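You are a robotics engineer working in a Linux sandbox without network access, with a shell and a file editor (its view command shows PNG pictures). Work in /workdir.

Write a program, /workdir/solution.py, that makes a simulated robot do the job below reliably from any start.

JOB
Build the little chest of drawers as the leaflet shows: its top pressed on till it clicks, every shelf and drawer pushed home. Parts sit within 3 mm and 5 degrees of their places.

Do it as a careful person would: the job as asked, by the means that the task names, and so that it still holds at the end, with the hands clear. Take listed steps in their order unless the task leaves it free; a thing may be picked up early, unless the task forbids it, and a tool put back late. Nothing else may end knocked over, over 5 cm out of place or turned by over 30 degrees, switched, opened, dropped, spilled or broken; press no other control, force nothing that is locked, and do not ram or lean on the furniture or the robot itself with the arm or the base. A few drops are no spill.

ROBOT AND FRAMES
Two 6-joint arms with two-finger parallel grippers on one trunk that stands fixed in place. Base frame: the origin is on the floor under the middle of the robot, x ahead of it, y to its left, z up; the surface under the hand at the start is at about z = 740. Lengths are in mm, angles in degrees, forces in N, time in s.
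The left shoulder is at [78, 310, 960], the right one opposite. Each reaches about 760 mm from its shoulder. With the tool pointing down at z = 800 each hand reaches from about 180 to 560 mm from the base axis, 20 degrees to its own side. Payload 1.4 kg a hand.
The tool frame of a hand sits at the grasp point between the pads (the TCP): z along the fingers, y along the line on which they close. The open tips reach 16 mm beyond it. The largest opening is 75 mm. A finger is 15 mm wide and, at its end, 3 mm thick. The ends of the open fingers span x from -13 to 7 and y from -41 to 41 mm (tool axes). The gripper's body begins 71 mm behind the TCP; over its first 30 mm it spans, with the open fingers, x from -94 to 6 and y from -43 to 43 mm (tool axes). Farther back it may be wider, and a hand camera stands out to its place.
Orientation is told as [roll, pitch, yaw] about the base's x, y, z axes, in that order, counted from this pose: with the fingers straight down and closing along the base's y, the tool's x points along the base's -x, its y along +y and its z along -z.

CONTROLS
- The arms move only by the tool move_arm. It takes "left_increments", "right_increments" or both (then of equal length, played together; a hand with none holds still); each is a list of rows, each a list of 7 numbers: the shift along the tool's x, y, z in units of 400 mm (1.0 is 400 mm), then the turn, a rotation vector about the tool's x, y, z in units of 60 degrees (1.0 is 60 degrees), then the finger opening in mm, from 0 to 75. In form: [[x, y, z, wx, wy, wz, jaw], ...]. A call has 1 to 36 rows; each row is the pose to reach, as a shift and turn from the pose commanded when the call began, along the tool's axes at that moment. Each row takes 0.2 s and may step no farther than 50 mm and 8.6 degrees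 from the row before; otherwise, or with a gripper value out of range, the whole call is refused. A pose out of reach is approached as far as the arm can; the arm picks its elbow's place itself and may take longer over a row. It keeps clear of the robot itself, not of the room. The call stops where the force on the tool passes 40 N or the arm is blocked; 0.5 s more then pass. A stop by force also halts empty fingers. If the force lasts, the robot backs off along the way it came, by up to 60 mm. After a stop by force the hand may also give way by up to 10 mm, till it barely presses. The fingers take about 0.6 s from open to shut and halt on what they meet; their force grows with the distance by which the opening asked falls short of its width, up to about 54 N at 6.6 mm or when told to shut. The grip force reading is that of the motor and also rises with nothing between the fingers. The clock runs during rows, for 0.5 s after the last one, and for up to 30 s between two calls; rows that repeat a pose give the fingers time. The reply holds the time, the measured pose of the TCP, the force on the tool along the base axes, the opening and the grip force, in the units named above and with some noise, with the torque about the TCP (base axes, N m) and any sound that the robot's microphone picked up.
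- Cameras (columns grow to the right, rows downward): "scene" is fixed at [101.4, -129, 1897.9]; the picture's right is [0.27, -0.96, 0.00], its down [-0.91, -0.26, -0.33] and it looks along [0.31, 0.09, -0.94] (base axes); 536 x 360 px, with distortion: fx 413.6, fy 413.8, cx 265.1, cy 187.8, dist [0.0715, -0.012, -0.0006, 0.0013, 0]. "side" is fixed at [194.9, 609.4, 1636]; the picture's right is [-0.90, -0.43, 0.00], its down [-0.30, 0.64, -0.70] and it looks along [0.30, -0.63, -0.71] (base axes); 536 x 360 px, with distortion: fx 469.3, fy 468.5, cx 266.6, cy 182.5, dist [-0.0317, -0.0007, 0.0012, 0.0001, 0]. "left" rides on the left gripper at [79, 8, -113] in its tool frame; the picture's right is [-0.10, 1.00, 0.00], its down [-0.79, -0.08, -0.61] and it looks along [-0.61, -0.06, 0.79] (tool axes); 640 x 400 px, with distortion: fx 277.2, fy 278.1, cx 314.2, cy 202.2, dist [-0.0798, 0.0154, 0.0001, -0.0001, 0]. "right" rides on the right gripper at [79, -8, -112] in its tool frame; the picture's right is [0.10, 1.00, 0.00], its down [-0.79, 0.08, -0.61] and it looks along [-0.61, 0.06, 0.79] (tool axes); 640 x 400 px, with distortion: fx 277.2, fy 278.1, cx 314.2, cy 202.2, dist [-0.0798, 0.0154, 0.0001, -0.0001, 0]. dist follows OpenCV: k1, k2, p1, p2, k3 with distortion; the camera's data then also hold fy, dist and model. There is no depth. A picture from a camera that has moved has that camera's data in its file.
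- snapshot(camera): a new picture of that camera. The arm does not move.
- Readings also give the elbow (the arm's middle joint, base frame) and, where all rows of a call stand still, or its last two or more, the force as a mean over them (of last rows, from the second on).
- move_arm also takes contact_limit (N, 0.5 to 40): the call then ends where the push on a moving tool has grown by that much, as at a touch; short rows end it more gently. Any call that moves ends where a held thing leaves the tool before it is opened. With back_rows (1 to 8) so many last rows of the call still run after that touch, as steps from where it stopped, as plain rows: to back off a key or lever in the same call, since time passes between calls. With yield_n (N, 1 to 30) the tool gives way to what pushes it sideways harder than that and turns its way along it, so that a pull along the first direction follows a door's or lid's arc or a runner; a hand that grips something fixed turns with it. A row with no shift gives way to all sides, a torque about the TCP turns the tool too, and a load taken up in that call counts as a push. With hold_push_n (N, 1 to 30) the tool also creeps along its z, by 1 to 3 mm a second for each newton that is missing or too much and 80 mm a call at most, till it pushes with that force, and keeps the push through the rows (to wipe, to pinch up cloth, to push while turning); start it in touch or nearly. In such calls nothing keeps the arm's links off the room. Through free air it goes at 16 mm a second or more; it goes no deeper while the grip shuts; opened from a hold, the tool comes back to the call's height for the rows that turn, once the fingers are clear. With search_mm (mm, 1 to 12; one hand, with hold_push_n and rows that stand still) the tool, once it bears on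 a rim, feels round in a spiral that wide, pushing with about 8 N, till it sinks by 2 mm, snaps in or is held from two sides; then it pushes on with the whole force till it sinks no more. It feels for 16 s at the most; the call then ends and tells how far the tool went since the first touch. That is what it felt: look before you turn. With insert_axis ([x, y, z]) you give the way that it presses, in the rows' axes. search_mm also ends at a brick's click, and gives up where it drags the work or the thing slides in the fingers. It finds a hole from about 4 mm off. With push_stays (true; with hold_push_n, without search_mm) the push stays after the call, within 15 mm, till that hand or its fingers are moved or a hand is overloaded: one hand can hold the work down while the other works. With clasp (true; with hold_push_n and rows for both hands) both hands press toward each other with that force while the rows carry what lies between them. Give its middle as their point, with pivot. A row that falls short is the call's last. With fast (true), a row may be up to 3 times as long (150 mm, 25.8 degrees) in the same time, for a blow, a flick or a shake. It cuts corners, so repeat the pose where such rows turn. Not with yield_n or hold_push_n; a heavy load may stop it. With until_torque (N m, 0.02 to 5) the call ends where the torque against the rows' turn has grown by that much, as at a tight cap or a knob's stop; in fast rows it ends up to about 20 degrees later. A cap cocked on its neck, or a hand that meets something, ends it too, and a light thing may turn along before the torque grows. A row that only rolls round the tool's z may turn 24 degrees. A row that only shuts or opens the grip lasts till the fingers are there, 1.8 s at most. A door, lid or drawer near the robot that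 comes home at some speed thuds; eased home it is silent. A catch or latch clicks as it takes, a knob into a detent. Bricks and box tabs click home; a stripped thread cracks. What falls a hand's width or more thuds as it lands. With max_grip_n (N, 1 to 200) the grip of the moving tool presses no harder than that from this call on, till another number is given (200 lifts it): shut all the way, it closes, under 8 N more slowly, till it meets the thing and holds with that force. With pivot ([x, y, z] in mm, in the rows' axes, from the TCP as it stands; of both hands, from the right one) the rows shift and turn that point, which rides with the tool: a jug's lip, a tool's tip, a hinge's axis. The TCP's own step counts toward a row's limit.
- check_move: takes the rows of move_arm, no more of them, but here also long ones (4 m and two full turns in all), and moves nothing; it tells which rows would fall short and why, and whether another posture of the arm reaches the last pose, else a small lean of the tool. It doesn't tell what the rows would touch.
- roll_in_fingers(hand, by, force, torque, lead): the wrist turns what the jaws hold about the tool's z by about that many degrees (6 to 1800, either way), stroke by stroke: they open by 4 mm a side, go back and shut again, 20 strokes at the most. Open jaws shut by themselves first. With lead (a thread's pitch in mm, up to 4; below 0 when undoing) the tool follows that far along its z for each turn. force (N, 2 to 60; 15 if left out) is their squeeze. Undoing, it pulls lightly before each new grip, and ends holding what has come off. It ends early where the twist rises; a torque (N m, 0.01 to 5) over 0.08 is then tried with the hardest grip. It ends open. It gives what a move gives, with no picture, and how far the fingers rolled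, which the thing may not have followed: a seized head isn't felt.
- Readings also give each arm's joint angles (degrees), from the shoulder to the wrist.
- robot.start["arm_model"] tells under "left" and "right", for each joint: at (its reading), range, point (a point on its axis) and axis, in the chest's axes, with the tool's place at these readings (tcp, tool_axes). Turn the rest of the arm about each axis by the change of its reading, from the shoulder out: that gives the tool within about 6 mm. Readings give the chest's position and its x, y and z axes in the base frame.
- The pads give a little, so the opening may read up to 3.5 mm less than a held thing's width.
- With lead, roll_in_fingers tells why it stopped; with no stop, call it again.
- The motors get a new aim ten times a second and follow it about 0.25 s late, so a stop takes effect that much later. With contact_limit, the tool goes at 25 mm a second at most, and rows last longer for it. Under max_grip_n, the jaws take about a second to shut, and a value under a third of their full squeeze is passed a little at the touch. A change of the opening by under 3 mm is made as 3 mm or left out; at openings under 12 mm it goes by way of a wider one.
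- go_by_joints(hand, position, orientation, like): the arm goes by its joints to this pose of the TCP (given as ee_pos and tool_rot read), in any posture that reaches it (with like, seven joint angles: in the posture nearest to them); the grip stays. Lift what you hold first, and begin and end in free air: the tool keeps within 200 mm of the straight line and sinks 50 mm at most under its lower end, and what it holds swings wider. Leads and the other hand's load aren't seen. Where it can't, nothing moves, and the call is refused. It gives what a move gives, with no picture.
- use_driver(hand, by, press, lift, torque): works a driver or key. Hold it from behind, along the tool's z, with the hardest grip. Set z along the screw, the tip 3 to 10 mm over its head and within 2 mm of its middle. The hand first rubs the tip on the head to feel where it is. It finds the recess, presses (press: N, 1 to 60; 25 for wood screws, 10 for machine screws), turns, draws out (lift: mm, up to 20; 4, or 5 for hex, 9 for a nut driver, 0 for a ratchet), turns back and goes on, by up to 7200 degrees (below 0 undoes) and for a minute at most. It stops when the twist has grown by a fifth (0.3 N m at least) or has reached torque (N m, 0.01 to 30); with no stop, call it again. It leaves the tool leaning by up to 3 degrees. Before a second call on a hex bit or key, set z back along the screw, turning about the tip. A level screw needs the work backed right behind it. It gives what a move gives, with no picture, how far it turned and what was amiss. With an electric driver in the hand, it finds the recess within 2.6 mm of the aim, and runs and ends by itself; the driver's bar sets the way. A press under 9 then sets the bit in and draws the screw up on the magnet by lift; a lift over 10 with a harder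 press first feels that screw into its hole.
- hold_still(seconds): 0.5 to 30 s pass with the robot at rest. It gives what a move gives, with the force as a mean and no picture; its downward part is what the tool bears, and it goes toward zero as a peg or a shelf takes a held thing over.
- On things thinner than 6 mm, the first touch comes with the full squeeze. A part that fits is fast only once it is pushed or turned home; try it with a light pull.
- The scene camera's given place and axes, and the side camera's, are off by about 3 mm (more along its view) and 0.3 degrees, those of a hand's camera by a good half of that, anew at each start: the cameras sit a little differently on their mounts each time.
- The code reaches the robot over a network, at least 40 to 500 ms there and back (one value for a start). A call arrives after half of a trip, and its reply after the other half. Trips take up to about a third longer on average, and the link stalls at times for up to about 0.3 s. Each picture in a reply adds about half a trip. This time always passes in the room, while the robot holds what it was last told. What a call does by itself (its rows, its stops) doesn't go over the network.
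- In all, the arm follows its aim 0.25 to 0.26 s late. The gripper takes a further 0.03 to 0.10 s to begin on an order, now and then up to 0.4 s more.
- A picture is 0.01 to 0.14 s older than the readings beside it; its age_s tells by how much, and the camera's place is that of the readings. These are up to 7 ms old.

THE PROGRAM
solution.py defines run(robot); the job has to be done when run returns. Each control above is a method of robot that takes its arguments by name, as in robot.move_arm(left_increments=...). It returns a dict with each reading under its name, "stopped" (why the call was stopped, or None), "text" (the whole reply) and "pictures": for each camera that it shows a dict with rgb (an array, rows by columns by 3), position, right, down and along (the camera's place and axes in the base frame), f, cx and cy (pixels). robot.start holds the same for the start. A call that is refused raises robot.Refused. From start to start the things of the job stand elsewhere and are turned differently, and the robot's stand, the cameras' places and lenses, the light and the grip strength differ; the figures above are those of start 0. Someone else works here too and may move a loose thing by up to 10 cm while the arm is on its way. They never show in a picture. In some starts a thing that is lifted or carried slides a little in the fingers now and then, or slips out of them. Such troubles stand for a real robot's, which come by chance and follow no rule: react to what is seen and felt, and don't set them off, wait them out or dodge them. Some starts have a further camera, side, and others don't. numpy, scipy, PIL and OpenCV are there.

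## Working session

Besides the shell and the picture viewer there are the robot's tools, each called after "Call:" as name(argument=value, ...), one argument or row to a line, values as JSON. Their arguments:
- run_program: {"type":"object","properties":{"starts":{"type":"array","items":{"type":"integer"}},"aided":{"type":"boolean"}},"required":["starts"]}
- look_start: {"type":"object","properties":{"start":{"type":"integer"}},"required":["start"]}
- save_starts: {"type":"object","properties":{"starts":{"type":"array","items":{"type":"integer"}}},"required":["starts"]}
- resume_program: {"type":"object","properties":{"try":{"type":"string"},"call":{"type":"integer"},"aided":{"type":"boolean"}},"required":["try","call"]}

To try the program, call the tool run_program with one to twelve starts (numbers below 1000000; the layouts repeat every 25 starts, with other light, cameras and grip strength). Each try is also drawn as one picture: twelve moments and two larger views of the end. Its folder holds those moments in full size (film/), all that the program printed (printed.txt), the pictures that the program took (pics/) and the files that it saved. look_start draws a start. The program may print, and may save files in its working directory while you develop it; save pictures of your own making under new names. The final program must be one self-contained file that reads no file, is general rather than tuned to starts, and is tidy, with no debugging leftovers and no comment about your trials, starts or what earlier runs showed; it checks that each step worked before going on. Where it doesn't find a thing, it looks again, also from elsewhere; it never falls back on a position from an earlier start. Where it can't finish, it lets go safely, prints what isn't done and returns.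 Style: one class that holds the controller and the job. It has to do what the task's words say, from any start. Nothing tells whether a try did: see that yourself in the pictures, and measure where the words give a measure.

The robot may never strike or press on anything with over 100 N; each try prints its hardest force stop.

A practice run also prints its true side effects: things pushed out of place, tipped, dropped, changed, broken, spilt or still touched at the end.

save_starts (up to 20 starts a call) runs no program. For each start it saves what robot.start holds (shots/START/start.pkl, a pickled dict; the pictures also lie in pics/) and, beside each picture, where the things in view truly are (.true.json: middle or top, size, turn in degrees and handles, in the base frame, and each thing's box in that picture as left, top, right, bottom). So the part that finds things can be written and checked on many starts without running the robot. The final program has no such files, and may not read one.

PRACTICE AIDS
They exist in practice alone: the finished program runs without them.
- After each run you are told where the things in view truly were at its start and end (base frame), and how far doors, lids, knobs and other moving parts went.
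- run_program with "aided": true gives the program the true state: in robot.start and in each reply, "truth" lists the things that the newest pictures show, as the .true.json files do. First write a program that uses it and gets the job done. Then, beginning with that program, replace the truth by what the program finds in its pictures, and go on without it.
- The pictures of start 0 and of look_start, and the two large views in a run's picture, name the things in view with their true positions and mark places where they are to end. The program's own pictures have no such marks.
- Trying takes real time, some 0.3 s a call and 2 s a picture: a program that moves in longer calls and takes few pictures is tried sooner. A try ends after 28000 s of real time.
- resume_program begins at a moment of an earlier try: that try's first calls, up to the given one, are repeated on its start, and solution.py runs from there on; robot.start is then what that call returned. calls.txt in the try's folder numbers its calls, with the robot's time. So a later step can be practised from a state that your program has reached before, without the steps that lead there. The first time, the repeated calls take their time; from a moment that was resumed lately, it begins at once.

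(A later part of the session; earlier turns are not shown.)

```bash
cd /workdir && sed -n '1005,1470p' core.py
```

```text
    def doubt(self, frame, effect):
        """The spread in mm of points around a frame."""
        local = adjoint(inv(frame)) @ effect * np.array([1, 1, 1, 60, 60, 60])[:, None]
        return np.sqrt(np.trace(local @ self.covariance @ local.T))

    # ------------------------------------------------------------ seeing

    def tracked(self):
        return [thing for thing in self.things if thing.known and getattr(thing.parent, "known", True)]

    def solids(self, view, without=None):
        """Shape, pose and margin of all that can hide something."""
        found = [(thing.shape, self.place(thing), -.03) for thing in self.tracked() if thing is not without]
        found.append((STAND, np.eye(4), 3))
        for arm in self.arms:
            tool = self.tool(arm)
            found += [(HAND_BODY, tool, 2), *[(FINGER, tool @ frame, 1.5) for frame in finger_frames(arm.gap)]]
            if view.name != arm.hand:
                found += [(LINK, at(*centre), 0) for centre in self.arm_balls(arm, arm.joints)[:6]]
        return found

    def unhidden(self, eye, points, solids):
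        rays, clear = points.reshape(-1, 3) - eye, np.ones(points[..., 0].size, bool)
        ends = 1 - .3 / np.linalg.norm(rays, axis=1)
        for shape, frame, margin in solids:
            clear[clear] = first_hit(shape, apply(inv(frame), eye), rays[clear] @ frame[:3, :3], margin) > ends[clear]
        return clear.reshape(points.shape[:-1])

    def stretches(self, view, group):
        """Short visible stretches of the things' edges, and how the states move them across the picture."""
        camera, camera_effect = self.camera(view.name)
        edges = np.vstack([apply(inv(camera) @ self.place(thing), thing.shape.edges) for thing in group])
        owners = np.repeat(np.arange(len(group)), [len(thing.shape.edges) for thing in group])
        length = np.minimum(np.linalg.norm(np.diff(pixels(view, edges), axis=1)[:, 0], axis=1) / 9, 50)
        counts = np.where(length > .4, np.maximum(length.round(), 1), 0).astype(int)
        edge = np.repeat(np.arange(len(edges)), counts)
        rank = np.arange(len(edge)) - np.repeat(np.cumsum(counts) - counts, counts)
        share = (rank[:, None] + (.12, .88)) / counts[edge, None]
        depth = np.maximum(edges[edge, :, 2], 40)
        share = (share * depth[:, :1] / (share * depth[:, :1] + (1 - share) * depth[:, 1:]))[..., None]
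        ends = edges[edge, :1] * (1 - share) + edges[edge, 1:] * share
        seen = in_picture(view, ends).all(1)
        seen[seen] = self.unhidden(camera[:3, 3], apply(camera, ends[seen]), self.solids(view)).all(1)
        edge, ends = edge[seen], ends[seen]
        uv, middle = pixels(view, ends), ends.mean(1)
        normal = unit(uv[:, 1] - uv[:, 0]) @ [[0, 1], [-1, 0]]
        nudged = pixels(view, middle[:, None] + .05 * camera[:3, :3]) - pixels(view, middle)[:, None]
        slope = (nudged * normal[:, None]).sum(2) / .05
        rows = np.c_[slope, np.cross(apply(camera, middle), slope)]
        effect = np.zeros((len(edge), len(self.covariance)))
        variance = (.35 ** 2 + .2 ** 2 * (slope ** 2).sum(1)) * np.maximum(np.bincount(edge)[edge] / 3, 1)
        for number, thing in enumerate(group):
            mine = owners[edge] == number
            effect[mine] = rows[mine] @ (self.sensitivity(thing) - camera_effect)
            if getattr(thing.parent, "hand", None) == view.name:
                variance[mine] *= 3  # the same view again and again
        return SimpleNamespace(uv=uv, owner=owners[edge], effect=effect, variance=variance)

    def update(self, view, group):
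        """Fits a group of things to a picture. Gives the share of edges that fit, or None if too few show."""
        factor = root(self.covariance)
        total, spread = np.zeros(len(factor)), 1.3
        seen = self.stretches(view, group)
        while len(seen.uv) >= 10:
            effect = seen.effect @ factor
            wander = spread * np.percentile(np.linalg.norm(effect, axis=1), 80)
            if wander < 1.2:
                break
            squares, ways = np.linalg.eigh(effect.T @ effect / len(effect))
            ways = ways.T[-int(np.clip((spread ** 2 * squares > .25).sum(), 1, 7)):]
            contrast = edge_profiles(view, seen.uv, int(min(3 * wander + 3, 50)))
            step = best_shift(contrast, effect @ ways.T, spread, np.clip(wander / 5, .5, 3), self.random) @ ways
            self.shift(factor @ step)
            total, spread = total + step, spread * .3
            seen = self.stretches(view, group)
        for reach in (3, 2):
            if reach == 2:
                seen = self.stretches(view, group)
            if len(seen.uv) < 10:
                return None
            effect, step = seen.effect @ factor, np.zeros(len(factor))
            offsets, trust = nearest_peaks(edge_profiles(view, seen.uv, reach), reach)
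            for scale in (.5, .35, .3, .3):
                weights = trust / (1 + ((offsets - effect @ step) / (scale * reach)) ** 2) ** 2 / seen.variance
                information = np.eye(len(factor)) + effect.T @ (effect * weights[:, None])
                step = np.linalg.solve(information, effect.T @ (weights * offsets) - total)
            self.shift(factor @ step)
            total = total + step
        self.covariance = factor @ np.linalg.solve(information, factor.T)
        fits = trust * np.exp(-(offsets - effect @ step) ** 2)
        for number, thing in enumerate(group):
            mine = seen.owner == number
            thing.shown, thing.support = mine.sum(), fits[mine].sum() / max(mine.sum(), 1)
        return fits.mean()

    def fit(self, view, group, enough=.35, tries=2):
        """Keeps the best of a few updates if enough edges bear it out. Either way it notes each thing's support."""
        for thing in group:
            thing.shown = thing.support = 0
        before, results = self.belief(), []
        for _ in range(tries):
            self.restore(before)
            support = self.update(view, group)
            if support is not None:
                results.append((support, self.belief()))
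            if support is None or support > enough + .2:
                break
        support, after = max(results, key=lambda result: result[0], default=(0, before))
        self.restore(after if support > enough else (*before[:3], after[3]))
        return support > enough

    def snapshot(self, name):
        view = make_view(name, self.robot.snapshot(camera=name)["pictures"][name])
        if name in HANDS:
            arm = self.arms[HANDS.index(name)]
            self.sense(arm, view.given @ inv(arm.mount), arm.joints)
        return view

    def family(self, thing):
        return [thing] + [other for other in self.things if other.parent is thing and other.known]

    def look(self, arm):
        """Takes a picture and fits first the things that are known best, then the others one by one."""
        view, known = self.snapshot(arm.hand), self.tracked()
        for thing in self.things:
            thing.shown = thing.support = 0
        limit = max(1.5, self.doubt(*self.camera(arm.hand)))
        for thing in known:
            if holder(thing):
                self.let_move(thing, .2, .25)
            elif thing is not self.board:
                self.loosen(thing, .04, .03)
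            own = self.sensitivity(thing) - self.sensitivity(thing.parent)
            thing.firm = thing is self.board or self.doubt(self.place(thing), own) < limit
        firm = [thing for thing in known if thing.firm and getattr(thing.parent, "firm", True)]
        view.trusted = self.fit(view, firm, tries=2 + 2 * (limit > 8)) or limit < 4
        if view.trusted:
            self.check_board(view)
            for thing in known:
                if not thing.firm:
                    self.fit(view, [thing] + [child for child in self.family(thing)[1:] if child.firm])
            for thing in known:
                if thing is not self.board and not hasattr(thing.parent, "kind") and not thing.guided:
                    self.check(view, thing)
                if thing.kind == "drawer" and thing.known and thing.parent is not self.plinth and not thing.guided:
                    self.find_knob(view, thing)
                    if thing.tumbled:
                        self.find_opening(view, thing)
        return view

    def colours(self, view, thing, points):
        """The colours at the visible ones of these points of a thing."""
        camera = self.camera(view.name)[0]
        points = apply(self.place(thing), points)
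        local = apply(inv(camera), points)
        seen = in_picture(view, local) & self.unhidden(camera[:3, 3], points, self.solids(view))
        return sample(view.rgb, pixels(view, local[None]))[0, seen]

    def agreement(self, thing):
        """How many stretches of edge the last fit showed of a thing and its parts, and the share that fitted."""
        shown = sum(member.shown for member in self.family(thing))
        return shown, sum(member.shown * member.support for member in self.family(thing)) / max(shown, 1)

    def check_board(self, view):
        """The other poses count from the board's, so it is moved only if it fits clearly better elsewhere."""
        shown, support = self.agreement(self.board)
        if shown > 100 and support < .45:
            before = self.belief()
            self.let_move(self.board, 5, .4)
            if not self.fit(view, self.family(self.board), support + .1, 3):
                self.restore(before)

    def check(self, view, thing):
        """Follows a thing that fits badly: near its old place, then farther off, then tilted or slid in the fingers."""
        shown, support = self.agreement(thing)
        camera, frame = self.camera(view.name)[0], self.place(thing)
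        if holder(thing):
            across = abs(unit(frame[:3, 3] - camera[:3, 3]) @ self.tool(thing.parent)[:3, 1])
            in_sight = thing.kind in FACE_HEIGHT or across > .4
        else:
            in_sight = shown > 60 if len(self.family(thing)) > 1 else from_above(camera, frame[:3, 3])
        if shown <= 20 or support >= .5 or not in_sight or any(other.fallen for other in self.things):
            return
        before, results = self.belief(), []
        held_panel = bool(holder(thing)) and thing.kind in RACK_SLOTS  # it may fit fairly well though it has slid
        doubtful = held_panel or support < .4 if holder(thing) else thing.kind == "drawer" and shown > 50
        for scale, anyhow in ((1, False), (3, False), (1, True))[:2 + doubtful if holder(thing) or shown > 35 else 1]:
            if anyhow and holder(thing):
                thing.local = inv(self.tool(thing.parent)) @ self.slid_pose(thing, view)
            elif anyhow:
                self.loosen(thing, 2, 8)
            self.let_move(thing, 3 * scale, 2.5 * scale)
            enough = .5 if holder(thing) else .55 if anyhow else .42
            if self.fit(view, self.family(thing), max(support + .15, enough), 3):
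                results.append((np.prod(self.agreement(thing)), self.belief()))
            self.restore(before)
            if results and not (holder(thing) and doubtful):
                break
        fitting, belief = max(results, key=lambda result: result[0], default=(0, before))
        if fitting > (1 if held_panel else 1.2) * shown * support + 5:
            self.restore(belief)
        elif support < .25 and not holder(thing):
            thing.known = False
            self.search(view, thing)

    def find_opening(self, view, drawer):
        """Weighs on which face of a drawer a rim is brighter than what lies within, and turns its frame to suit."""
        camera, frame = self.camera(view.name)[0], self.place(drawer)
        eye, flip = apply(inv(frame), camera[:3, 3]) - middle("drawer"), about(middle("drawer"), roll=180)
        points = apply(frame if eye[2] > 0 else frame @ flip, RIM_AND_WITHIN)
        local = apply(inv(camera), points)
        seen = (in_picture(view, local) & self.unhidden(camera[:3, 3], points, self.solids(view, drawer))).all(0)
        if drawer.support > .28 and seen.sum() > 8 and np.linalg.norm(eye) < min(4 * (abs(eye[2]) - 19), 450):
            rim, within = sample(view.rgb, pixels(view, local[:, seen])).mean(2) + .1
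            drawer.rim += np.sign(eye[2]) * np.clip((np.median(rim / within) - 1.25) / .15, -1, 1)
        if drawer.rim < 0:
            self.put(drawer, drawer.parent, drawer.local @ flip, 1, 1)
        drawer.rim = min(abs(drawer.rim), 2)

    def find_knob(self, view, drawer):
        """Weighs at which end of a drawer the knob's outline shows, and turns the drawer's frame to suit."""
        camera, frame = self.camera(view.name)[0], self.place(drawer)
        solids = self.solids(view, drawer) + [(DRAWER_BOX, frame, 0)]
        for sign in (1, -1) * int(drawer.shown > 25 and drawer.support > .4):
            points = apply(frame, KNOB * (sign, 1, 1))
            local = apply(inv(camera), points)
            if in_picture(view, local).all():
                uv = pixels(view, local)
                hull = ConvexHull(uv).vertices
                ring = np.c_[hull, np.roll(hull, -1)]
                ring = ring[self.unhidden(camera[:3, 3], points[ring], solids).all(1)]
                if len(ring) >= 7:
                    drawer.knob += sign * outline_evidence(view, uv[ring], np.ptp(uv, axis=0).max())
        if drawer.knob < 0:
            self.put(drawer, drawer.parent, drawer.local @ at(yaw=180), (1, 1, .5), 1)
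        drawer.knob = min(abs(drawer.knob), 3)

    def candidates(self, view, kind, colour, centre, span, level, yaws, step=2.):
        """Likely poses of a part that stands on this level, found in a plan view of its upper face."""
        camera = self.camera(view.name)[0]
        xs, ys = (np.arange(c - s, c + s, step) for c, s in zip(centre, span))
        grid = np.stack(np.meshgrid(xs, ys, [level + FACE_HEIGHT[kind]], indexing="ij"), -1)[:, :, 0]
        local = apply(inv(camera), grid)
        solids = [] if kind == "board" else self.solids(view)
        clear = self.unhidden(camera[:3, 3], grid[::3, ::3] - (0, 0, 1), solids).repeat(3, 0).repeat(3, 1)
        valid = in_picture(view, local) & clear[:len(xs), :len(ys)] & from_above(camera, grid, .45)
        uv = pixels(view, local)
        tensor = cv2.GaussianBlur(edge_tensor(sample(view.channels, uv)), None, .8)
        maps = (np.dstack([tensor, colour_match(sample(view.rgb, uv), colour)]) * valid[..., None]).astype(np.float32)
        scores = []
        for yaw in yaws:
            template, (high, wide) = face_template(kind, yaw, step)
            padded = np.pad(maps, ((high, high), (wide, wide), (0, 0)))
            scores.append(cv2.matchTemplate(padded, template, cv2.TM_CCORR))
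        scores, found = np.array(scores), []
        for _ in range(5):
            k, i, j = np.unravel_index(scores.argmax(), scores.shape)
            found.append((scores[k, i, j], at(xs[i], ys[j], level, yaws[k])))
            scores[:, max(i - 5, 0):i + 6, max(j - 5, 0):j + 6] = -1
        return found

    def guesses(self, view, thing):
        """Level poses that a lost thing may have: near its last place or, if new or told by its colour, anywhere."""
        last = thing.local
        if thing is self.plinth and len(self.family(thing)) > 1:
            shifts = sorted(product(range(-100, 101, 25), repeat=2), key=np.linalg.norm)[:57]
            marked = self.top if self.top.parent is thing else thing
            seat = np.eye(4) if marked is thing else marked.local
            found = self.candidates(view, marked.kind, marked.colour, last[:2, 3], (200, 200),
                                    BOARD_TOP + seat[2, 3], heading(last) + np.arange(-88, 90, 4))
            return [(frame @ inv(seat), 3) for _, frame in found] + [(last @ at(*shift), 9) for shift in shifts]
        if thing.kind not in FACE_HEIGHT:
            return [(last, 3), (last, 8)]
        regions = [(last[:2, 3], (200, 200), last[2, 3])] * seen_before(thing)
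        if thing.kind == "drawer" or not regions:
            regions.append((self.board.local[:2, 3], (260, 540), BOARD_TOP + RAIL_HEIGHT * (thing.kind == "shelf")))
        found = [guess for region in regions
                 for guess in self.candidates(view, thing.kind, thing.colour, *region, np.arange(-90, 90, 4))]
        return [(last, 2)] * seen_before(thing) + [
            (frame, 2.5) for score, frame in found if score > .5 and not self.overlaps(thing, frame)
            and self.clearance(SKINS[thing.kind], frame[None], self.things, 9)[0] > 0]

    def search(self, view, thing):
        """Looks for a lost thing that stands level, or for a drawer also tilted."""
        if thing.fallen:
            return False
        before, results = self.belief(), []
        for frame, spread in self.guesses(view, thing):
            self.put(thing, None, frame, .3, .2)
            self.let_move(thing, spread, min(spread, 6))
            fitted = self.fit(view, self.family(thing), .5 if thing.kind == "drawer" and view.name in HANDS else .42)
            if not fitted and thing.kind == "drawer" and thing.support > .25:
                self.loosen(thing, 2, 8)
                fitted = self.fit(view, [thing], .58, 3)
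            if fitted and self.handle_agrees(view, thing):
                shown, support = self.agreement(thing)
                if shown > 15 * min(len(self.family(thing)), 4):
                    results.append((support, self.belief()))
            thing.known = False
            self.restore(before)
        if results:
            self.restore(max(results, key=lambda result: result[0])[1])
            thing.known, thing.knob = True, 0
            self.loosen(thing, 1, 1)
            self.let_move(thing, 2, 2)
            if thing.kind == "drawer":
                self.find_knob(view, thing)
        return thing.known

    def handle_agrees(self, view, thing):
        """The top and the plinth look alike but for the top's dark handle."""
        if thing.kind not in HANDLE_SPOTS or len(self.family(thing)) > 1:
            return True
        height = FACE_HEIGHT[thing.kind]
        handle = self.colours(view, thing, HANDLE_SPOTS[thing.kind])
        face = self.colours(view, thing, box(-55, 55, -45, 45, height, height))
        if min(len(handle), len(face)) < 4:
            return False
        return (handle[:, 1].mean() < .85 * face[:, 1].mean()) == (thing is self.top)

    def overlaps(self, thing, frame):
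        points = apply(frame, self.random.uniform(thing.shape.low, thing.shape.high, (60, 3)))
        for other in self.things:
            if other.known and other is not thing and other is not self.board and other.parent is not thing:
                local = apply(inv(self.place(other)), points)
                if ((local > other.shape.low) & (local < other.shape.high)).all(1).mean() > .15:
                    return True
        return False

    def search_all(self, view):
        missed = set()
        for thing in self.things:
            if not (thing.known or thing.fallen or (thing.kind, thing.colour) in missed or self.search(view, thing)):
                missed.add((thing.kind, thing.colour))

    def with_clues(self, view, thing):
        """Adds to a view its edges and a thing's colour where the other things don't explain them, and their depth."""
        view.camera = camera = self.camera(view.name)[0]
        grid = np.stack(np.meshgrid(*[np.arange(.5, size, 2) for size in view.size]), -1)
        flat = cv2.undistortPoints(((grid - view.centre) / view.focal).reshape(-1, 1, 2), np.eye(3), view.dist)
        rays = np.c_[flat[:, 0], np.ones(len(flat))] @ camera[:3, :3].T
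        depths = np.array([np.full(len(rays), 5000.)] + [
            first_hit(shape, apply(inv(frame), camera[:3, 3]), rays @ frame[:3, :3], margin)
            for shape, frame, margin in self.solids(view, thing)])
        surfaces = 2 * depths.argmin(0) + (camera[2, 3] + depths.min(0) * rays[:, 2] > BOARD_TOP + 5)
        depth, surfaces = (image.reshape(grid.shape[:2]).repeat(2, 0).repeat(2, 1)
                           for image in (depths.min(0), surfaces))
        colour = colour_match(view.rgb, thing.colour) if thing.colour else np.zeros(depth.shape)
        alike = np.isin(surfaces, [one for one in np.unique(surfaces) if (colour[surfaces == one] > 0).mean() > .6])
        colour[(cv2.dilate((alike | (surfaces < 2)).astype(np.uint8), np.ones((5, 5))) > 0) & (colour > 0)] = 0
        ends = self.stretches(view, [other for other in self.tracked() if other is not thing]).uv
        fresh = np.ones(depth.shape, np.uint8)
        cv2.polylines(fresh, (ends + .2 * (ends - ends[:, ::-1])).round().astype(np.int32), False, 0, 3)
        view.clues = np.dstack([edge_tensor(view.channels) * fresh[..., None], colour, depth]).astype(np.float32)
        return view

    def climb(self, kind, views, frames, vary):
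        """The pose that the views bear out best. Guesses at a part's middle climb side by side; the worst drop out."""
        broods = frames[:, None]
        for blur, kept in zip(np.geomspace(7, .7, 16), np.geomspace(len(frames) / 60, 4, 16).astype(int)):
            scores = sum(evidence(kind, broods.reshape(-1, 4, 4), view, blur) for view in views)
            scores = scores.reshape(broods.shape[:2])
            best = broods[np.arange(len(broods)), scores.argmax(1)][np.argsort(-scores.max(1))[:kept]]
            broods = vary(best.repeat(min(len(frames) // 4 // kept, 200), 0), blur).reshape(kept, -1, 4, 4)
            broods[:, 0] = best
        return best[0] @ at(*-middle(kind))

    def slid_pose(self, thing, view):
        """Where a view shows a held thing that may have slid and swung downward between the pads."""
        pads, centre = self.tool(thing.parent) @ at(z=8), at(*middle(thing.kind))
        start = self.place(thing) @ centre

        def possible(frames):
            gripped = np.linalg.solve(frames @ inv(centre), pads[:, 3])[:, :3]
            beyond = np.maximum(thing.shape.low - gripped, gripped - thing.shape.high).max(1)
            rises = (frames[:, :3, 3] - start[:3, 3]) @ np.c_[start[:3, 2], (0, 0, 1)]
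            slides = np.linalg.norm(gripped - apply(centre @ inv(start), pads[:3, 3]), axis=1)
            return (slides < 80) & (beyond < 20) & (rises.min(1) < 15)

        def vary(frames, size):
            moved = pads @ jostled(inv(pads) @ frames, (1.2 * size, 0, 1.2 * size), (0, size, 0), self.random)
            return np.where(possible(moved)[:, None, None], moved, frames)

        frames = pads @ jostled(np.array([np.eye(4)] * 15000), (30, 0, 30), (0, 35, 0), self.random) @ inv(pads) @ start
        frames = frames[np.argsort(~possible(frames))[:4000]]
        return self.climb(thing.kind, [self.with_clues(view, thing)], frames, vary)

    def fallen_pose(self, thing, views, centre):
        """Where the views show a thing that lies anyhow on the others, around a centre.

        A panel may also have toppled in its own plane, and stick in a slot of the rack or the plinth.
        """
        above = np.r_[centre, 1e5]
        rays = np.c_[np.array(list(product(range(-300, 301, 3), repeat=2))), np.full(201 ** 2, BOARD_TOP - 9 - 1e5)]
        solids = [(other.shape, self.place(other)) for other in self.tracked()]
        shares = np.min([first_hit(shape, apply(inv(frame), above), rays @ frame[:3, :3], -1)
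                         for shape, frame in solids], 0, initial=1)
        ground = (1e5 + shares * rays[:, 2] + 1).reshape(201, 201)
        slotted = np.where(ground < BOARD_TOP + 26, np.minimum(ground, BOARD_TOP), ground)
        is_panel, across = thing.kind in RACK_SLOTS, thing.shape.high - thing.shape.low < 20

        def vary(frames, size):
            frames = jostled(frames, 1.2 * size, 1.5 * min(size, 15), self.random)
            frames[::5] = frames[::5] @ FLIPS[self.random.integers(4, size=len(frames[::5]))]
            frames[:, 0, 3] = np.maximum(frames[:, 0, 3], self.board.local[0, 3] + TABLE_EDGE)
            if size > 1.6:
                points = (SKINS[thing.kind] - middle(thing.kind)) @ frames[:, :3, :3].transpose(0, 2, 1)
                cells = np.clip((points[..., :2] + frames[:, None, :2, 3] - centre) / 3 + 100.5, 0, 200).astype(int)
                low, high = ((level[tuple(cells.T)].T - points[..., 2]).max(1) for level in (slotted, ground))
                on_edge = is_panel & (np.abs(frames[:, 2, :3] @ across) < .2)
                frames[:, 2, 3] = np.where(on_edge, np.clip(frames[:, 2, 3], low, high), high)
            return frames

        frames = np.array([at(*centre, 2000, yaw) for yaw in range(0, 360, 3)] * 100)
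        frames = frames @ RESTS[self.random.choice(6, len(frames), p=(.35, .15, .15, .15, .1, .1))]
        frames[::4] = pose(thing.local[:3, :3], np.r_[centre, 2000])
        frames = vary(frames, 50)
        if is_panel:
            toppled = jostled(np.array([at(z=-30)] * 4000), 35 * ~across, 55 * across, self.random)
            frames = np.concatenate([frames, vary(thing.local @ at(*middle(thing.kind)) @ toppled, 1.7)])
        return self.climb(thing.kind, views, frames, vary)

    def fit_board(self, view, guesses, spread):
        """Fits the parts board and the panels in its rack from each scored guess, and tells whether they are there."""
        before, results = self.belief(), []
        kit = [self.board, *self.uprights, self.back]
        for score, frame in guesses:
            self.restore(before)
            self.put(self.board, None, frame, (spread, spread, 0), (0, 0, min(spread / 6, 2)))
            for thing in kit[1:]:
                self.put(thing, self.board, RACK_SLOTS[thing.kind], 0, 0)
            self.fit(view, kit, 0)
            support = self.board.support + np.mean([thing.support for thing in self.uprights])
            results.append((score + support, support, self.belief()))
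        _, support, belief = max(results, key=lambda result: result[0])
        if support < .75:
            self.restore(before)
            for thing in kit:
                thing.known = False
            return False
        self.restore(belief)
        for thing in self.uprights:
            self.loosen(thing, .3, .3)
        self.loosen(self.back, (.5, 1.5, .5), (.5, 3, .5))
        return True

    def find_board(self):
        """Finds the parts board and what lies on it with the fixed camera, or else the board with the left hand's."""
        view, before = self.snapshot("scene"), self.belief()
        self.covariance[self.scene.block, self.scene.block] *= 1e-4
        found = self.candidates(view, "board", "brown", (450, -150), (400, 750), BOARD_TOP, np.arange(-15, 16, 1.5), 4.)
        if self.fit_board(view, found, 6):
            self.put(self.board, None, self.board.local, 0, 0)
            self.loosen(self.scene, 1, .1)
            self.search_all(view)
            return
        self.restore(before)
        anywhere = [(0, at(x, y, BOARD_TOP)) for x, y in product(range(370, 560, 60), range(-350, 101, 45))]
        for y, yaw in ((300, -50), (220, -30), (150, -10)):
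            self.travel(self.left, tool_at(300, y, 1010, yaw, 10))
            if self.fit_board(self.snapshot("left"), anywhere, 20):
                return
        raise RuntimeError("the parts board was not found")
    # ------------------------------------------------------------ free paths
```

```bash
cd /workdir && sed -n '1610,1975p' core.py
```

```text
    def park(self, arm):
        goal = tool_at(170, arm.side * 460, 1010, arm.side * 20, 5)
        if not arm.load and apart(self.tool(arm), goal)[0] > 40:
            self.travel(arm, goal)

    def survey(self):
        """Finds the parts, then shows them to each hand's camera from several sides to learn the arms' errors."""
        for arm in self.arms:
            self.park(arm)
        self.find_board()
        for arm in self.arms:
            trusted = 0
            for spot in TOURS[arm.hand]:
                goal = self.board.local @ tool_at(*spot)
                if self.reach_margin(arm, [goal])[0] > 3:
                    self.travel(arm, goal)
                    view = self.look(arm)
                    trusted += view.trusted
                    if view.trusted and trusted > 2:
                        self.search_all(view)
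            self.park(arm)
            if trusted < 3:
                raise RuntimeError(f"the {arm.hand} hand's camera does not make out the parts")

    # ------------------------------------------------------------ finding

    def merit(self, arm, tools, points, room, ignore=(), give=0):
        """Up to 15: how easily the arm reaches each pose while these points of the tool keep their room."""
        tools = np.array(tools)
        merits = np.minimum(self.reach_margin(arm, tools), 15)
        reached = merits > 0
        merits[reached] = np.minimum(merits[reached], 15 * self.clearance(points, tools[reached], ignore, give) / room)
        return merits

    def choose(self, merits):
        """The first option that serves well enough; after a mishap the best one, and after more any good one."""
        chance = self.random.uniform(.5 if self.mishaps > 1 else 1, 1, len(merits))
        return np.argmax(np.minimum(merits, 15 if self.mishaps else 8) * chance)

    def watch(self, arm, frame, yaws, leans=(42, 32, 22), distances=(290, 350)):
        """Looks at a frame's origin from the first of these sides that suits, if any does, and gives the view."""
        tools = np.array([frame @ tool_at(0, 0, 0, yaw, lean) @ at(*-(EYE + distance * GAZE))
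                          for yaw, lean, distance in product(yaws, leans, distances)])
        gaps = self.arm_gap(arm, self.solve(arm, tools)[0])
        merits = np.minimum(self.merit(arm, tools, hand_points(75), 30), gaps / 3)
        if merits.max() > 3 and not arm.load:
            self.travel(arm, tools[np.minimum(merits, 8).argmax()], 75)
            return self.look(arm)
        return None

    def look_down_on(self, arm, thing):
        self.park(self.other(arm))
        return self.watch(arm, at(*apply(self.place(thing), middle(thing.kind))),
                          np.multiply((-20, 10, -50, 40), arm.side), (20, 5, 35), (210, 260, 310))

    def shows_at(self, thing, frame):
        """Supposes a lost thing at a pose, and tells whether the hands' cameras bear that out."""
        thing.knob = thing.rim = 0
        self.put(thing, None, frame, 2, 2)
        marks = [(thing.shown, thing.shown * thing.support)
                 for arm in self.arms if thing.known and self.look_down_on(arm, thing)]
        shown, fitting = np.sum([(1, 0), *marks], 0)
        return thing.known and fitting > .4 * shown

    def scan(self):
        """Looks for the lost things with the fixed camera."""
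        for arm in self.arms:
            self.park(arm)
        view = self.snapshot("scene")
        self.fit(view, self.tracked())
        self.search_all(view)
        return view

    def hunt(self, thing):
        """Looks from several sides around the place where a thing was last known, and finds it in any pose."""
        last, fallen = thing.local, thing.fallen
        centre = apply(last, middle(thing.kind))[:2] + self.random.normal(0, 15 * self.mishaps, 2)
        views = [self.with_clues(self.scan(), thing)]
        for arm in self.arms:
            self.park(self.other(arm))
            for yaws in ((30, 15, 45), (-75, -90, -60), (-20, -35, -5)):
                view = self.watch(arm, at(*centre, BOARD_TOP + 20), np.multiply(yaws, arm.side), (15, 0, 30),
                                  (250, 300))
                if view and view.trusted and not thing.known and not self.search(view, thing):
                    views.append(self.with_clues(view, thing))
            if len(views) > 3 or thing.known:
                break
        if len(views) < 2 or thing.known:
            return
        thing.fallen, thing.tumbled = False, True
        frames = np.array([self.fallen_pose(thing, views, centre) for _ in range(3)])
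        scores = sum(evidence(thing.kind, frames @ at(*middle(thing.kind)), view, .8) for view in views)
        if not any(self.shows_at(thing, frame) for frame in frames[np.argsort(-scores)]):
            thing.known, thing.fallen, thing.local = False, fallen, last

    def locate(self, thing):
        """Looks for a lost thing with the fixed camera, around its last place, and then all over the board."""
        if not (thing.known or thing.fallen):
            self.scan()
        if not thing.known and seen_before(thing) and len(self.family(thing)) == 1:
            self.hunt(thing)
        for arm in (self.right, self.left):
            for spot in TOURS[arm.hand]:
                goal = self.board.local @ tool_at(*spot)
                needless = thing.known or thing.fallen or arm.load
                if not needless and self.merit(arm, [goal], hand_points(75), 40)[0] > 8:
                    self.park(self.other(arm))
                    self.travel(arm, goal)
                    self.search_all(self.look(arm))
        if not thing.known:
            raise RuntimeError(f"the {thing.kind} is not to be found")

    def face(self, thing, yaw):
        """Of the ways to regard a symmetric thing, takes one that is right side up and near a heading."""
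        self.locate(thing)
        centre = at(*middle(thing.kind))
        ways = thing.local @ centre @ FLIPS[:4 if thing.kind in ("shelf", "back") else 2] @ inv(centre)
        best = np.argmax(2 * ways[:, 2, 2] + ways[:, :3, 0] @ at(yaw=yaw)[:3, 0])
        if best and not thing.parent:
            self.put(thing, None, ways[best], 1, 1)

    # ------------------------------------------------------------ taking and leaving

    def grip_merits(self, arm, thing, choices, frame, targets=()):
        """How well each grip serves for taking a thing at a pose and for bringing it to its targets."""
        tools, merits = np.array([grip.tool for grip in choices]), np.full(len(choices), 15.)
        skipped = self.family(self.board)[1:] if thing.parent is self.board else [thing]
        but_top = [other for other in self.things if other is not self.top or other is thing or not other.parent]
        for opening, way in product({grip.opening for grip in choices}, (0, 45)):
            these = np.array([grip.opening == opening for grip in choices]) & (merits > 0)
            if these.any():
                poses, points = backed_off(thing.kind, frame @ tools[these], way), hand_points(opening)
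                merits[these] = np.min([merits[these], self.merit(arm, poses, points, 6, skipped, 5),
                                        3 + self.clearance(points, poses, but_top, 40) / 3], 0)
        for target in targets:
            merits = np.minimum(merits, self.reach_margin(arm, target @ tools))
        return np.minimum(merits, 15 * np.array([grip.worth for grip in choices]))

    def confirm(self, arm, thing):
        """Looks whether a thing is still where it was."""
        before = self.place(thing)
        self.look(arm)
        if not thing.known or max(apart(before, self.place(thing))) > 15:
            thing.fallen = not thing.known and self.mishaps > 0
            raise RuntimeError(f"the {thing.kind} is not where it was")

    @staticmethod
    def check_grip(thing, before, leeway=(10, 7)):
        if holder(thing) and (np.array(apart(before, thing.local)) > leeway).any():
            raise RuntimeError(f"the {thing.kind} has slid in the fingers")

    def square(self, arm):
        """The pads centre what hangs freely between them and turn it square; in their plane it stays as it is."""
        error = inv(arm.grip) @ inv(self.place(arm.load)) @ self.tool(arm)
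        squared = twisted(np.r_[error[:3, 3], rotvec(error[:3, :3])] * (1, 0, 1, 0, 1, 0))
        self.put(arm.load, arm, inv(arm.grip @ squared), .6, .4)
        self.let_move(arm.load, 1.1, 1.2)

    def grasp(self, arm, thing, grip):
        """Closes the fingers on a thing."""
        self.park(self.other(arm))
        self.travel(arm, backed_off(thing.kind, self.place(thing) @ grip.tool, 60), grip.opening)
        self.confirm(arm, thing)
        self.work_with(arm, np.zeros(3))
        self.settle(arm, backed_off(thing.kind, self.place(thing) @ grip.tool, 32), 2.5, 1)
        self.confirm(arm, thing)
        self.settle(arm, self.place(thing) @ grip.tool, 1.8, 2)
        self.set_jaw(arm, 0, 6)
        if apart(grip.tool, grip.squared)[1] > 1 and arm.gap > 1.2:
            self.move(arm, self.raised(arm, self.tool(arm), 85), step=8)
            self.put(thing, None, self.tool(arm) @ inv(grip.squared), 3, 3)
        if abs(arm.gap + 1 - grip.width) > 3.5 or arm.gap < 1.2:
            if thing.tumbled and self.mishaps > 1 and not thing.parent:
                thing.known, thing.fallen = False, True
            self.set_jaw(arm, grip.opening)
            self.let_move(thing, 3, 3)
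            raise RuntimeError(f"the fingers missed the {thing.kind}")
        arm.load, arm.grip, arm.opening, arm.width = thing, grip.squared, grip.opening, arm.gap
        self.square(arm)

    def carry(self, arm, *frames, **manner):
        """Moves the held thing in straight lines through these poses."""
        self.move(arm, *[frame @ inv(arm.load.local) for frame in frames], **manner)

    def lift(self, arm, thing, grip):
        """Takes a thing up. A panel goes so high that it clears the rack even if it slides in the fingers."""
        self.grasp(arm, thing, grip)
        rises = [35] if thing.kind in FACE_HEIGHT else [45, 100, 80, 60]
        reached = self.reach_margin(arm, [at(z=rise) @ self.tool(arm) for rise in rises]) > 0
        rise = max(np.array(rises)[reached], default=rises[0])
        self.carry(arm, at(z=rise) @ self.place(thing), step=35 if thing.kind in FACE_HEIGHT else 15)

    def release(self, arm, parent=None, opening=None):
        thing = arm.load
        arm.load, arm.lead = None, np.zeros(6)
        self.put(thing, parent, inv(self.place(parent)) @ self.place(thing), 1.5, 1.5)
        self.follow(arm, [arm.joints] * 2, (0, 0))
        self.set_jaw(arm, opening or arm.opening)

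    def set_down(self, arm, frame):
        thing, grip = arm.load, inv(arm.load.local)
        above = at(z=6 if thing.kind in FACE_HEIGHT else 26) @ frame
        self.travel(arm, at(z=19) @ above @ grip)
        if thing.known:
            self.confirm(arm, thing)
            self.work_with(arm, np.zeros(3))
            self.settle(arm, above @ inv(thing.local), 2.5, 2)
        self.carry(arm, at(z=-3) @ frame, step=5)
        self.release(arm, opening=None if thing.known else 75)
        self.move(arm, backed_off(thing.kind, self.tool(arm), 50), step=20)
        self.look(arm)

    def free_stages(self, thing):
        """The free places for gripping a thing anew, and their worth: most where the hand that fits it gets at it."""
        hand, choices = FITTING_GRIPS[thing.kind]
        stages = self.board.local @ np.array(STAGES[thing.kind])
        beneath = [self.board, *self.shelves] if thing is self.top else [self.board]
        stages = stages[self.clearance(SKINS[thing.kind], stages, [thing, *beneath]) > 8]
        merits = [self.grip_merits(self.arms[HANDS.index(hand)], thing, choices, stage).max() for stage in stages]
        return stages, np.where(np.array(merits) > 6, 1, .3)

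    def resting_places(self, arm):
        """The stages, and spare places for the held thing as it hangs, with their merits."""
        thing = arm.load
        stages, worths = self.free_stages(thing)
        rest = RESTS[np.argmax(RESTS[:, 2, :3] @ self.place(thing)[2, :3])]
        rest = at(z=-apply(rest, thing.shape.corners)[:, 2].min()) @ rest
        racked = [other for other in self.things if other.parent is self.board and thing.kind in RACK_SLOTS]
        spare = self.board.local @ np.array(SPARE_PLACES) @ rest
        spare = spare[self.clearance(SKINS[thing.kind], at(z=4) @ spare, give=5) > 8]
        frames = np.concatenate([stages, spare])
        tools = frames @ inv(thing.local)
        merits = np.minimum(*[self.merit(arm, at(z=rise) @ tools, hand_points(arm.opening), 6, racked, 5)
                              for rise in (3, 25)])
        return frames, np.minimum(merits, 10) * np.r_[worths, np.full(len(spare), .1)]

    def lay_aside(self, arm, least=0):
        """Sets the held thing down on the best place in reach, and tells whether there was one of that merit."""
        frames, merits = self.resting_places(arm)
        if merits.max(initial=0) > least:
            self.park(self.other(arm))
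            self.set_down(arm, frames[self.choose(np.where(merits > least, merits / 1.25, 0))])
        elif not least:
            raise RuntimeError(f"there is no room to lay the {arm.load.kind} down")
        return not arm.load

    def grip_options(self, thing, choices):
        """Merit, arm and grip for lifting a thing. They count for more if it can then be staged or passed on."""
        hand, fitting = FITTING_GRIPS[thing.kind]
        stages, worths = self.free_stages(thing)
        for arm in self.arms * bool(choices):
            merits = np.minimum(self.grip_merits(arm, thing, choices, self.place(thing)), 10)
            for number in np.argsort(-merits, kind="stable")[:min((merits > 0).sum(), 60)]:
                grip, future = choices[number], [2]
                if thing.kind not in FACE_HEIGHT:
                    future += [10 * (arm.hand != hand and hands_apart(grip.squared, grip.opening, fitting[0]) > 2)]
                elif len(stages):
                    future += list(np.minimum(self.reach_margin(arm, at(z=15) @ stages @ grip.squared), 10) * worths)
                yield min(merits[number], max(future)) + .05 * merits[number], arm, grip

    def pick_up(self, thing):
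        """Lifts a thing with either hand: by a usual grip, else by a pinch, or at last by a shallow or slanting one."""
        options = list(self.grip_options(thing, MOVING_GRIPS.get(thing.kind)))
        for manners, enough in ((PLAIN_MANNERS, 3 if self.mishaps < 3 else np.inf), (AWKWARD_MANNERS, 1)):
            if max([option[0] for option in options], default=0) <= enough:
                options += self.grip_options(thing, all_grips(thing.kind, manners))
        if not options:
            for arm in self.arms:
                self.look_down_on(arm, thing)
            raise RuntimeError(f"no hand can get at the {thing.kind}")
        _, arm, grip = options[self.choose(np.array([option[0] for option in options]) * .75)]
        self.lift(arm, thing, grip)

    def spare_grips(self, giver):
        """Some grips beside a hand that holds a thing; for a panel rather such as leave room for the fitting one."""
        thing, held = giver.load, inv(giver.load.local)
        fitting, is_panel = FITTING_GRIPS[thing.kind][1][0], thing.kind in RACK_SLOTS
        spare = [grip for grip in all_grips(thing.kind) if hands_apart(held, giver.opening, grip) > 4]
        worths = [grip.worth + is_panel * (hands_apart(grip.tool, grip.opening, fitting) > 3)
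                  + .3 * self.random.random() for grip in spare]
        return [spare[number] for number in np.argsort(worths)[::-1][:8]]

    def meeting(self, giver, choices):
        """A pose of the held thing at which the other hand gets at it by one of these grips, and that grip."""
        taker, held = self.other(giver), inv(giver.load.local)
        frames = jostled(np.array([at(330, 0, 890)] * 1500), 25, 150, self.random) @ at(*-middle(giver.load.kind))
        frames[0] = at(330, 0, 870)
        giving = self.merit(giver, frames @ held, self.moving_points(giver), 40)
        frames, giving = frames[giving > 3], giving[giving > 3]
        if not len(frames):
            return None
        theirs, merits = self.arm_balls(giver, self.solve(giver, frames @ held)[0])[:, None, :6], []
        for grip in choices:
            ours = self.arm_balls(taker, self.solve(taker, frames @ grip.tool)[0])[:, :6, None]
            taking = [self.merit(taker, frames @ grip.tool @ at(z=-way), PALM_SKIN[::4], 40) for way in (0, 60)]
            merits.append(np.min([giving, *taking, (np.linalg.norm(ours - theirs, axis=-1).min((1, 2)) - 90) / 3,
                                  self.reach_margin(giver, frames @ held @ at(z=-70)) + 3], 0))
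        number, best = np.divmod(self.choose(np.ravel(merits)), len(frames))
        return (frames[best], choices[number]) if merits[number][best] >= 1 else None

    def hand_over(self, giver):
        """Passes the held thing to the other hand, by the grip for fitting it if that may be."""
        thing, taker, held = giver.load, self.other(giver), inv(giver.load.local)
        hand, fitting = FITTING_GRIPS[thing.kind]
        direct = [grip for grip in fitting * (taker.hand == hand) if hands_apart(held, giver.opening, grip) > 2]
        plan = direct and self.meeting(giver, direct)
        if not plan:
            spare = self.spare_grips(giver)
            plan = spare and self.meeting(giver, spare)
        if not plan:
            raise RuntimeError(f"the {thing.kind} cannot be passed on")
        frame, grip = plan
        self.park(taker)
        self.travel(giver, frame @ held)
        before = thing.local
        self.watch(taker, at(*apply(self.place(thing), middle(thing.kind)), heading(self.tool(giver))),
                   (90, -90, 70, -70, 110, -110, 50, -50, 130, -130), (50, 35, 15))
        self.check_grip(thing, before)
        self.grasp(taker, thing, grip)
        giver.load = None
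        self.set_jaw(giver, min(giver.opening + 10, 75))
        self.move(giver, self.tool(giver) @ at(z=-70))
        self.look(giver)

    def free_hands(self, thing):
        """Lays down whatever else the hands hold, and the thing too if it is not known how it hangs."""
        for arm in self.arms:
            if arm.load and not (arm.load is thing and thing.known):
                self.lay_aside(arm)

    def serves(self, arm, choices, targets):
        """Whether the hand holds its load by about one of these grips, and has the reach and room for its targets."""
        tool = inv(arm.load.local)
        distance, angle = min((apart(tool, grip.tool) for grip in choices), key=sum)
        tools = np.array(targets) @ tool
        roomy = self.clearance(hand_points(arm.opening), tools).min() > 4 or (distance < 8 and angle < 8)
        return distance < 70 and angle < 32 and roomy and self.reach_margin(arm, tools).min() > 0

    def obtain(self, thing, targets):
        """Gets a part into the hand that fits it, by a grip that serves for that, and gives that arm."""
        hand, choices = FITTING_GRIPS[thing.kind]
        arm, stale = self.arms[HANDS.index(hand)], self.mishaps in (2, 4)
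        self.free_hands(thing)
        for _ in range(9):
            if arm.load and not stale and self.serves(arm, choices, targets):
                return arm
            stale = False
            if holder(thing):
                if not (thing.kind in FACE_HEIGHT and self.lay_aside(holder(thing), 2)):
                    self.hand_over(holder(thing))
                continue
            self.locate(thing)
            if thing.kind in FACING:
                self.face(thing, FACING[thing.kind])
            merits = self.grip_merits(arm, thing, choices, self.place(thing), targets)
            if merits.max() > 3:
                self.lift(arm, thing, choices[self.choose(merits)])
            else:
                self.pick_up(thing)
        raise RuntimeError(f"the {thing.kind} cannot be gripped for fitting")

    # ------------------------------------------------------------ fitting

    def chest(self):
        if not self.plinth.known:
```

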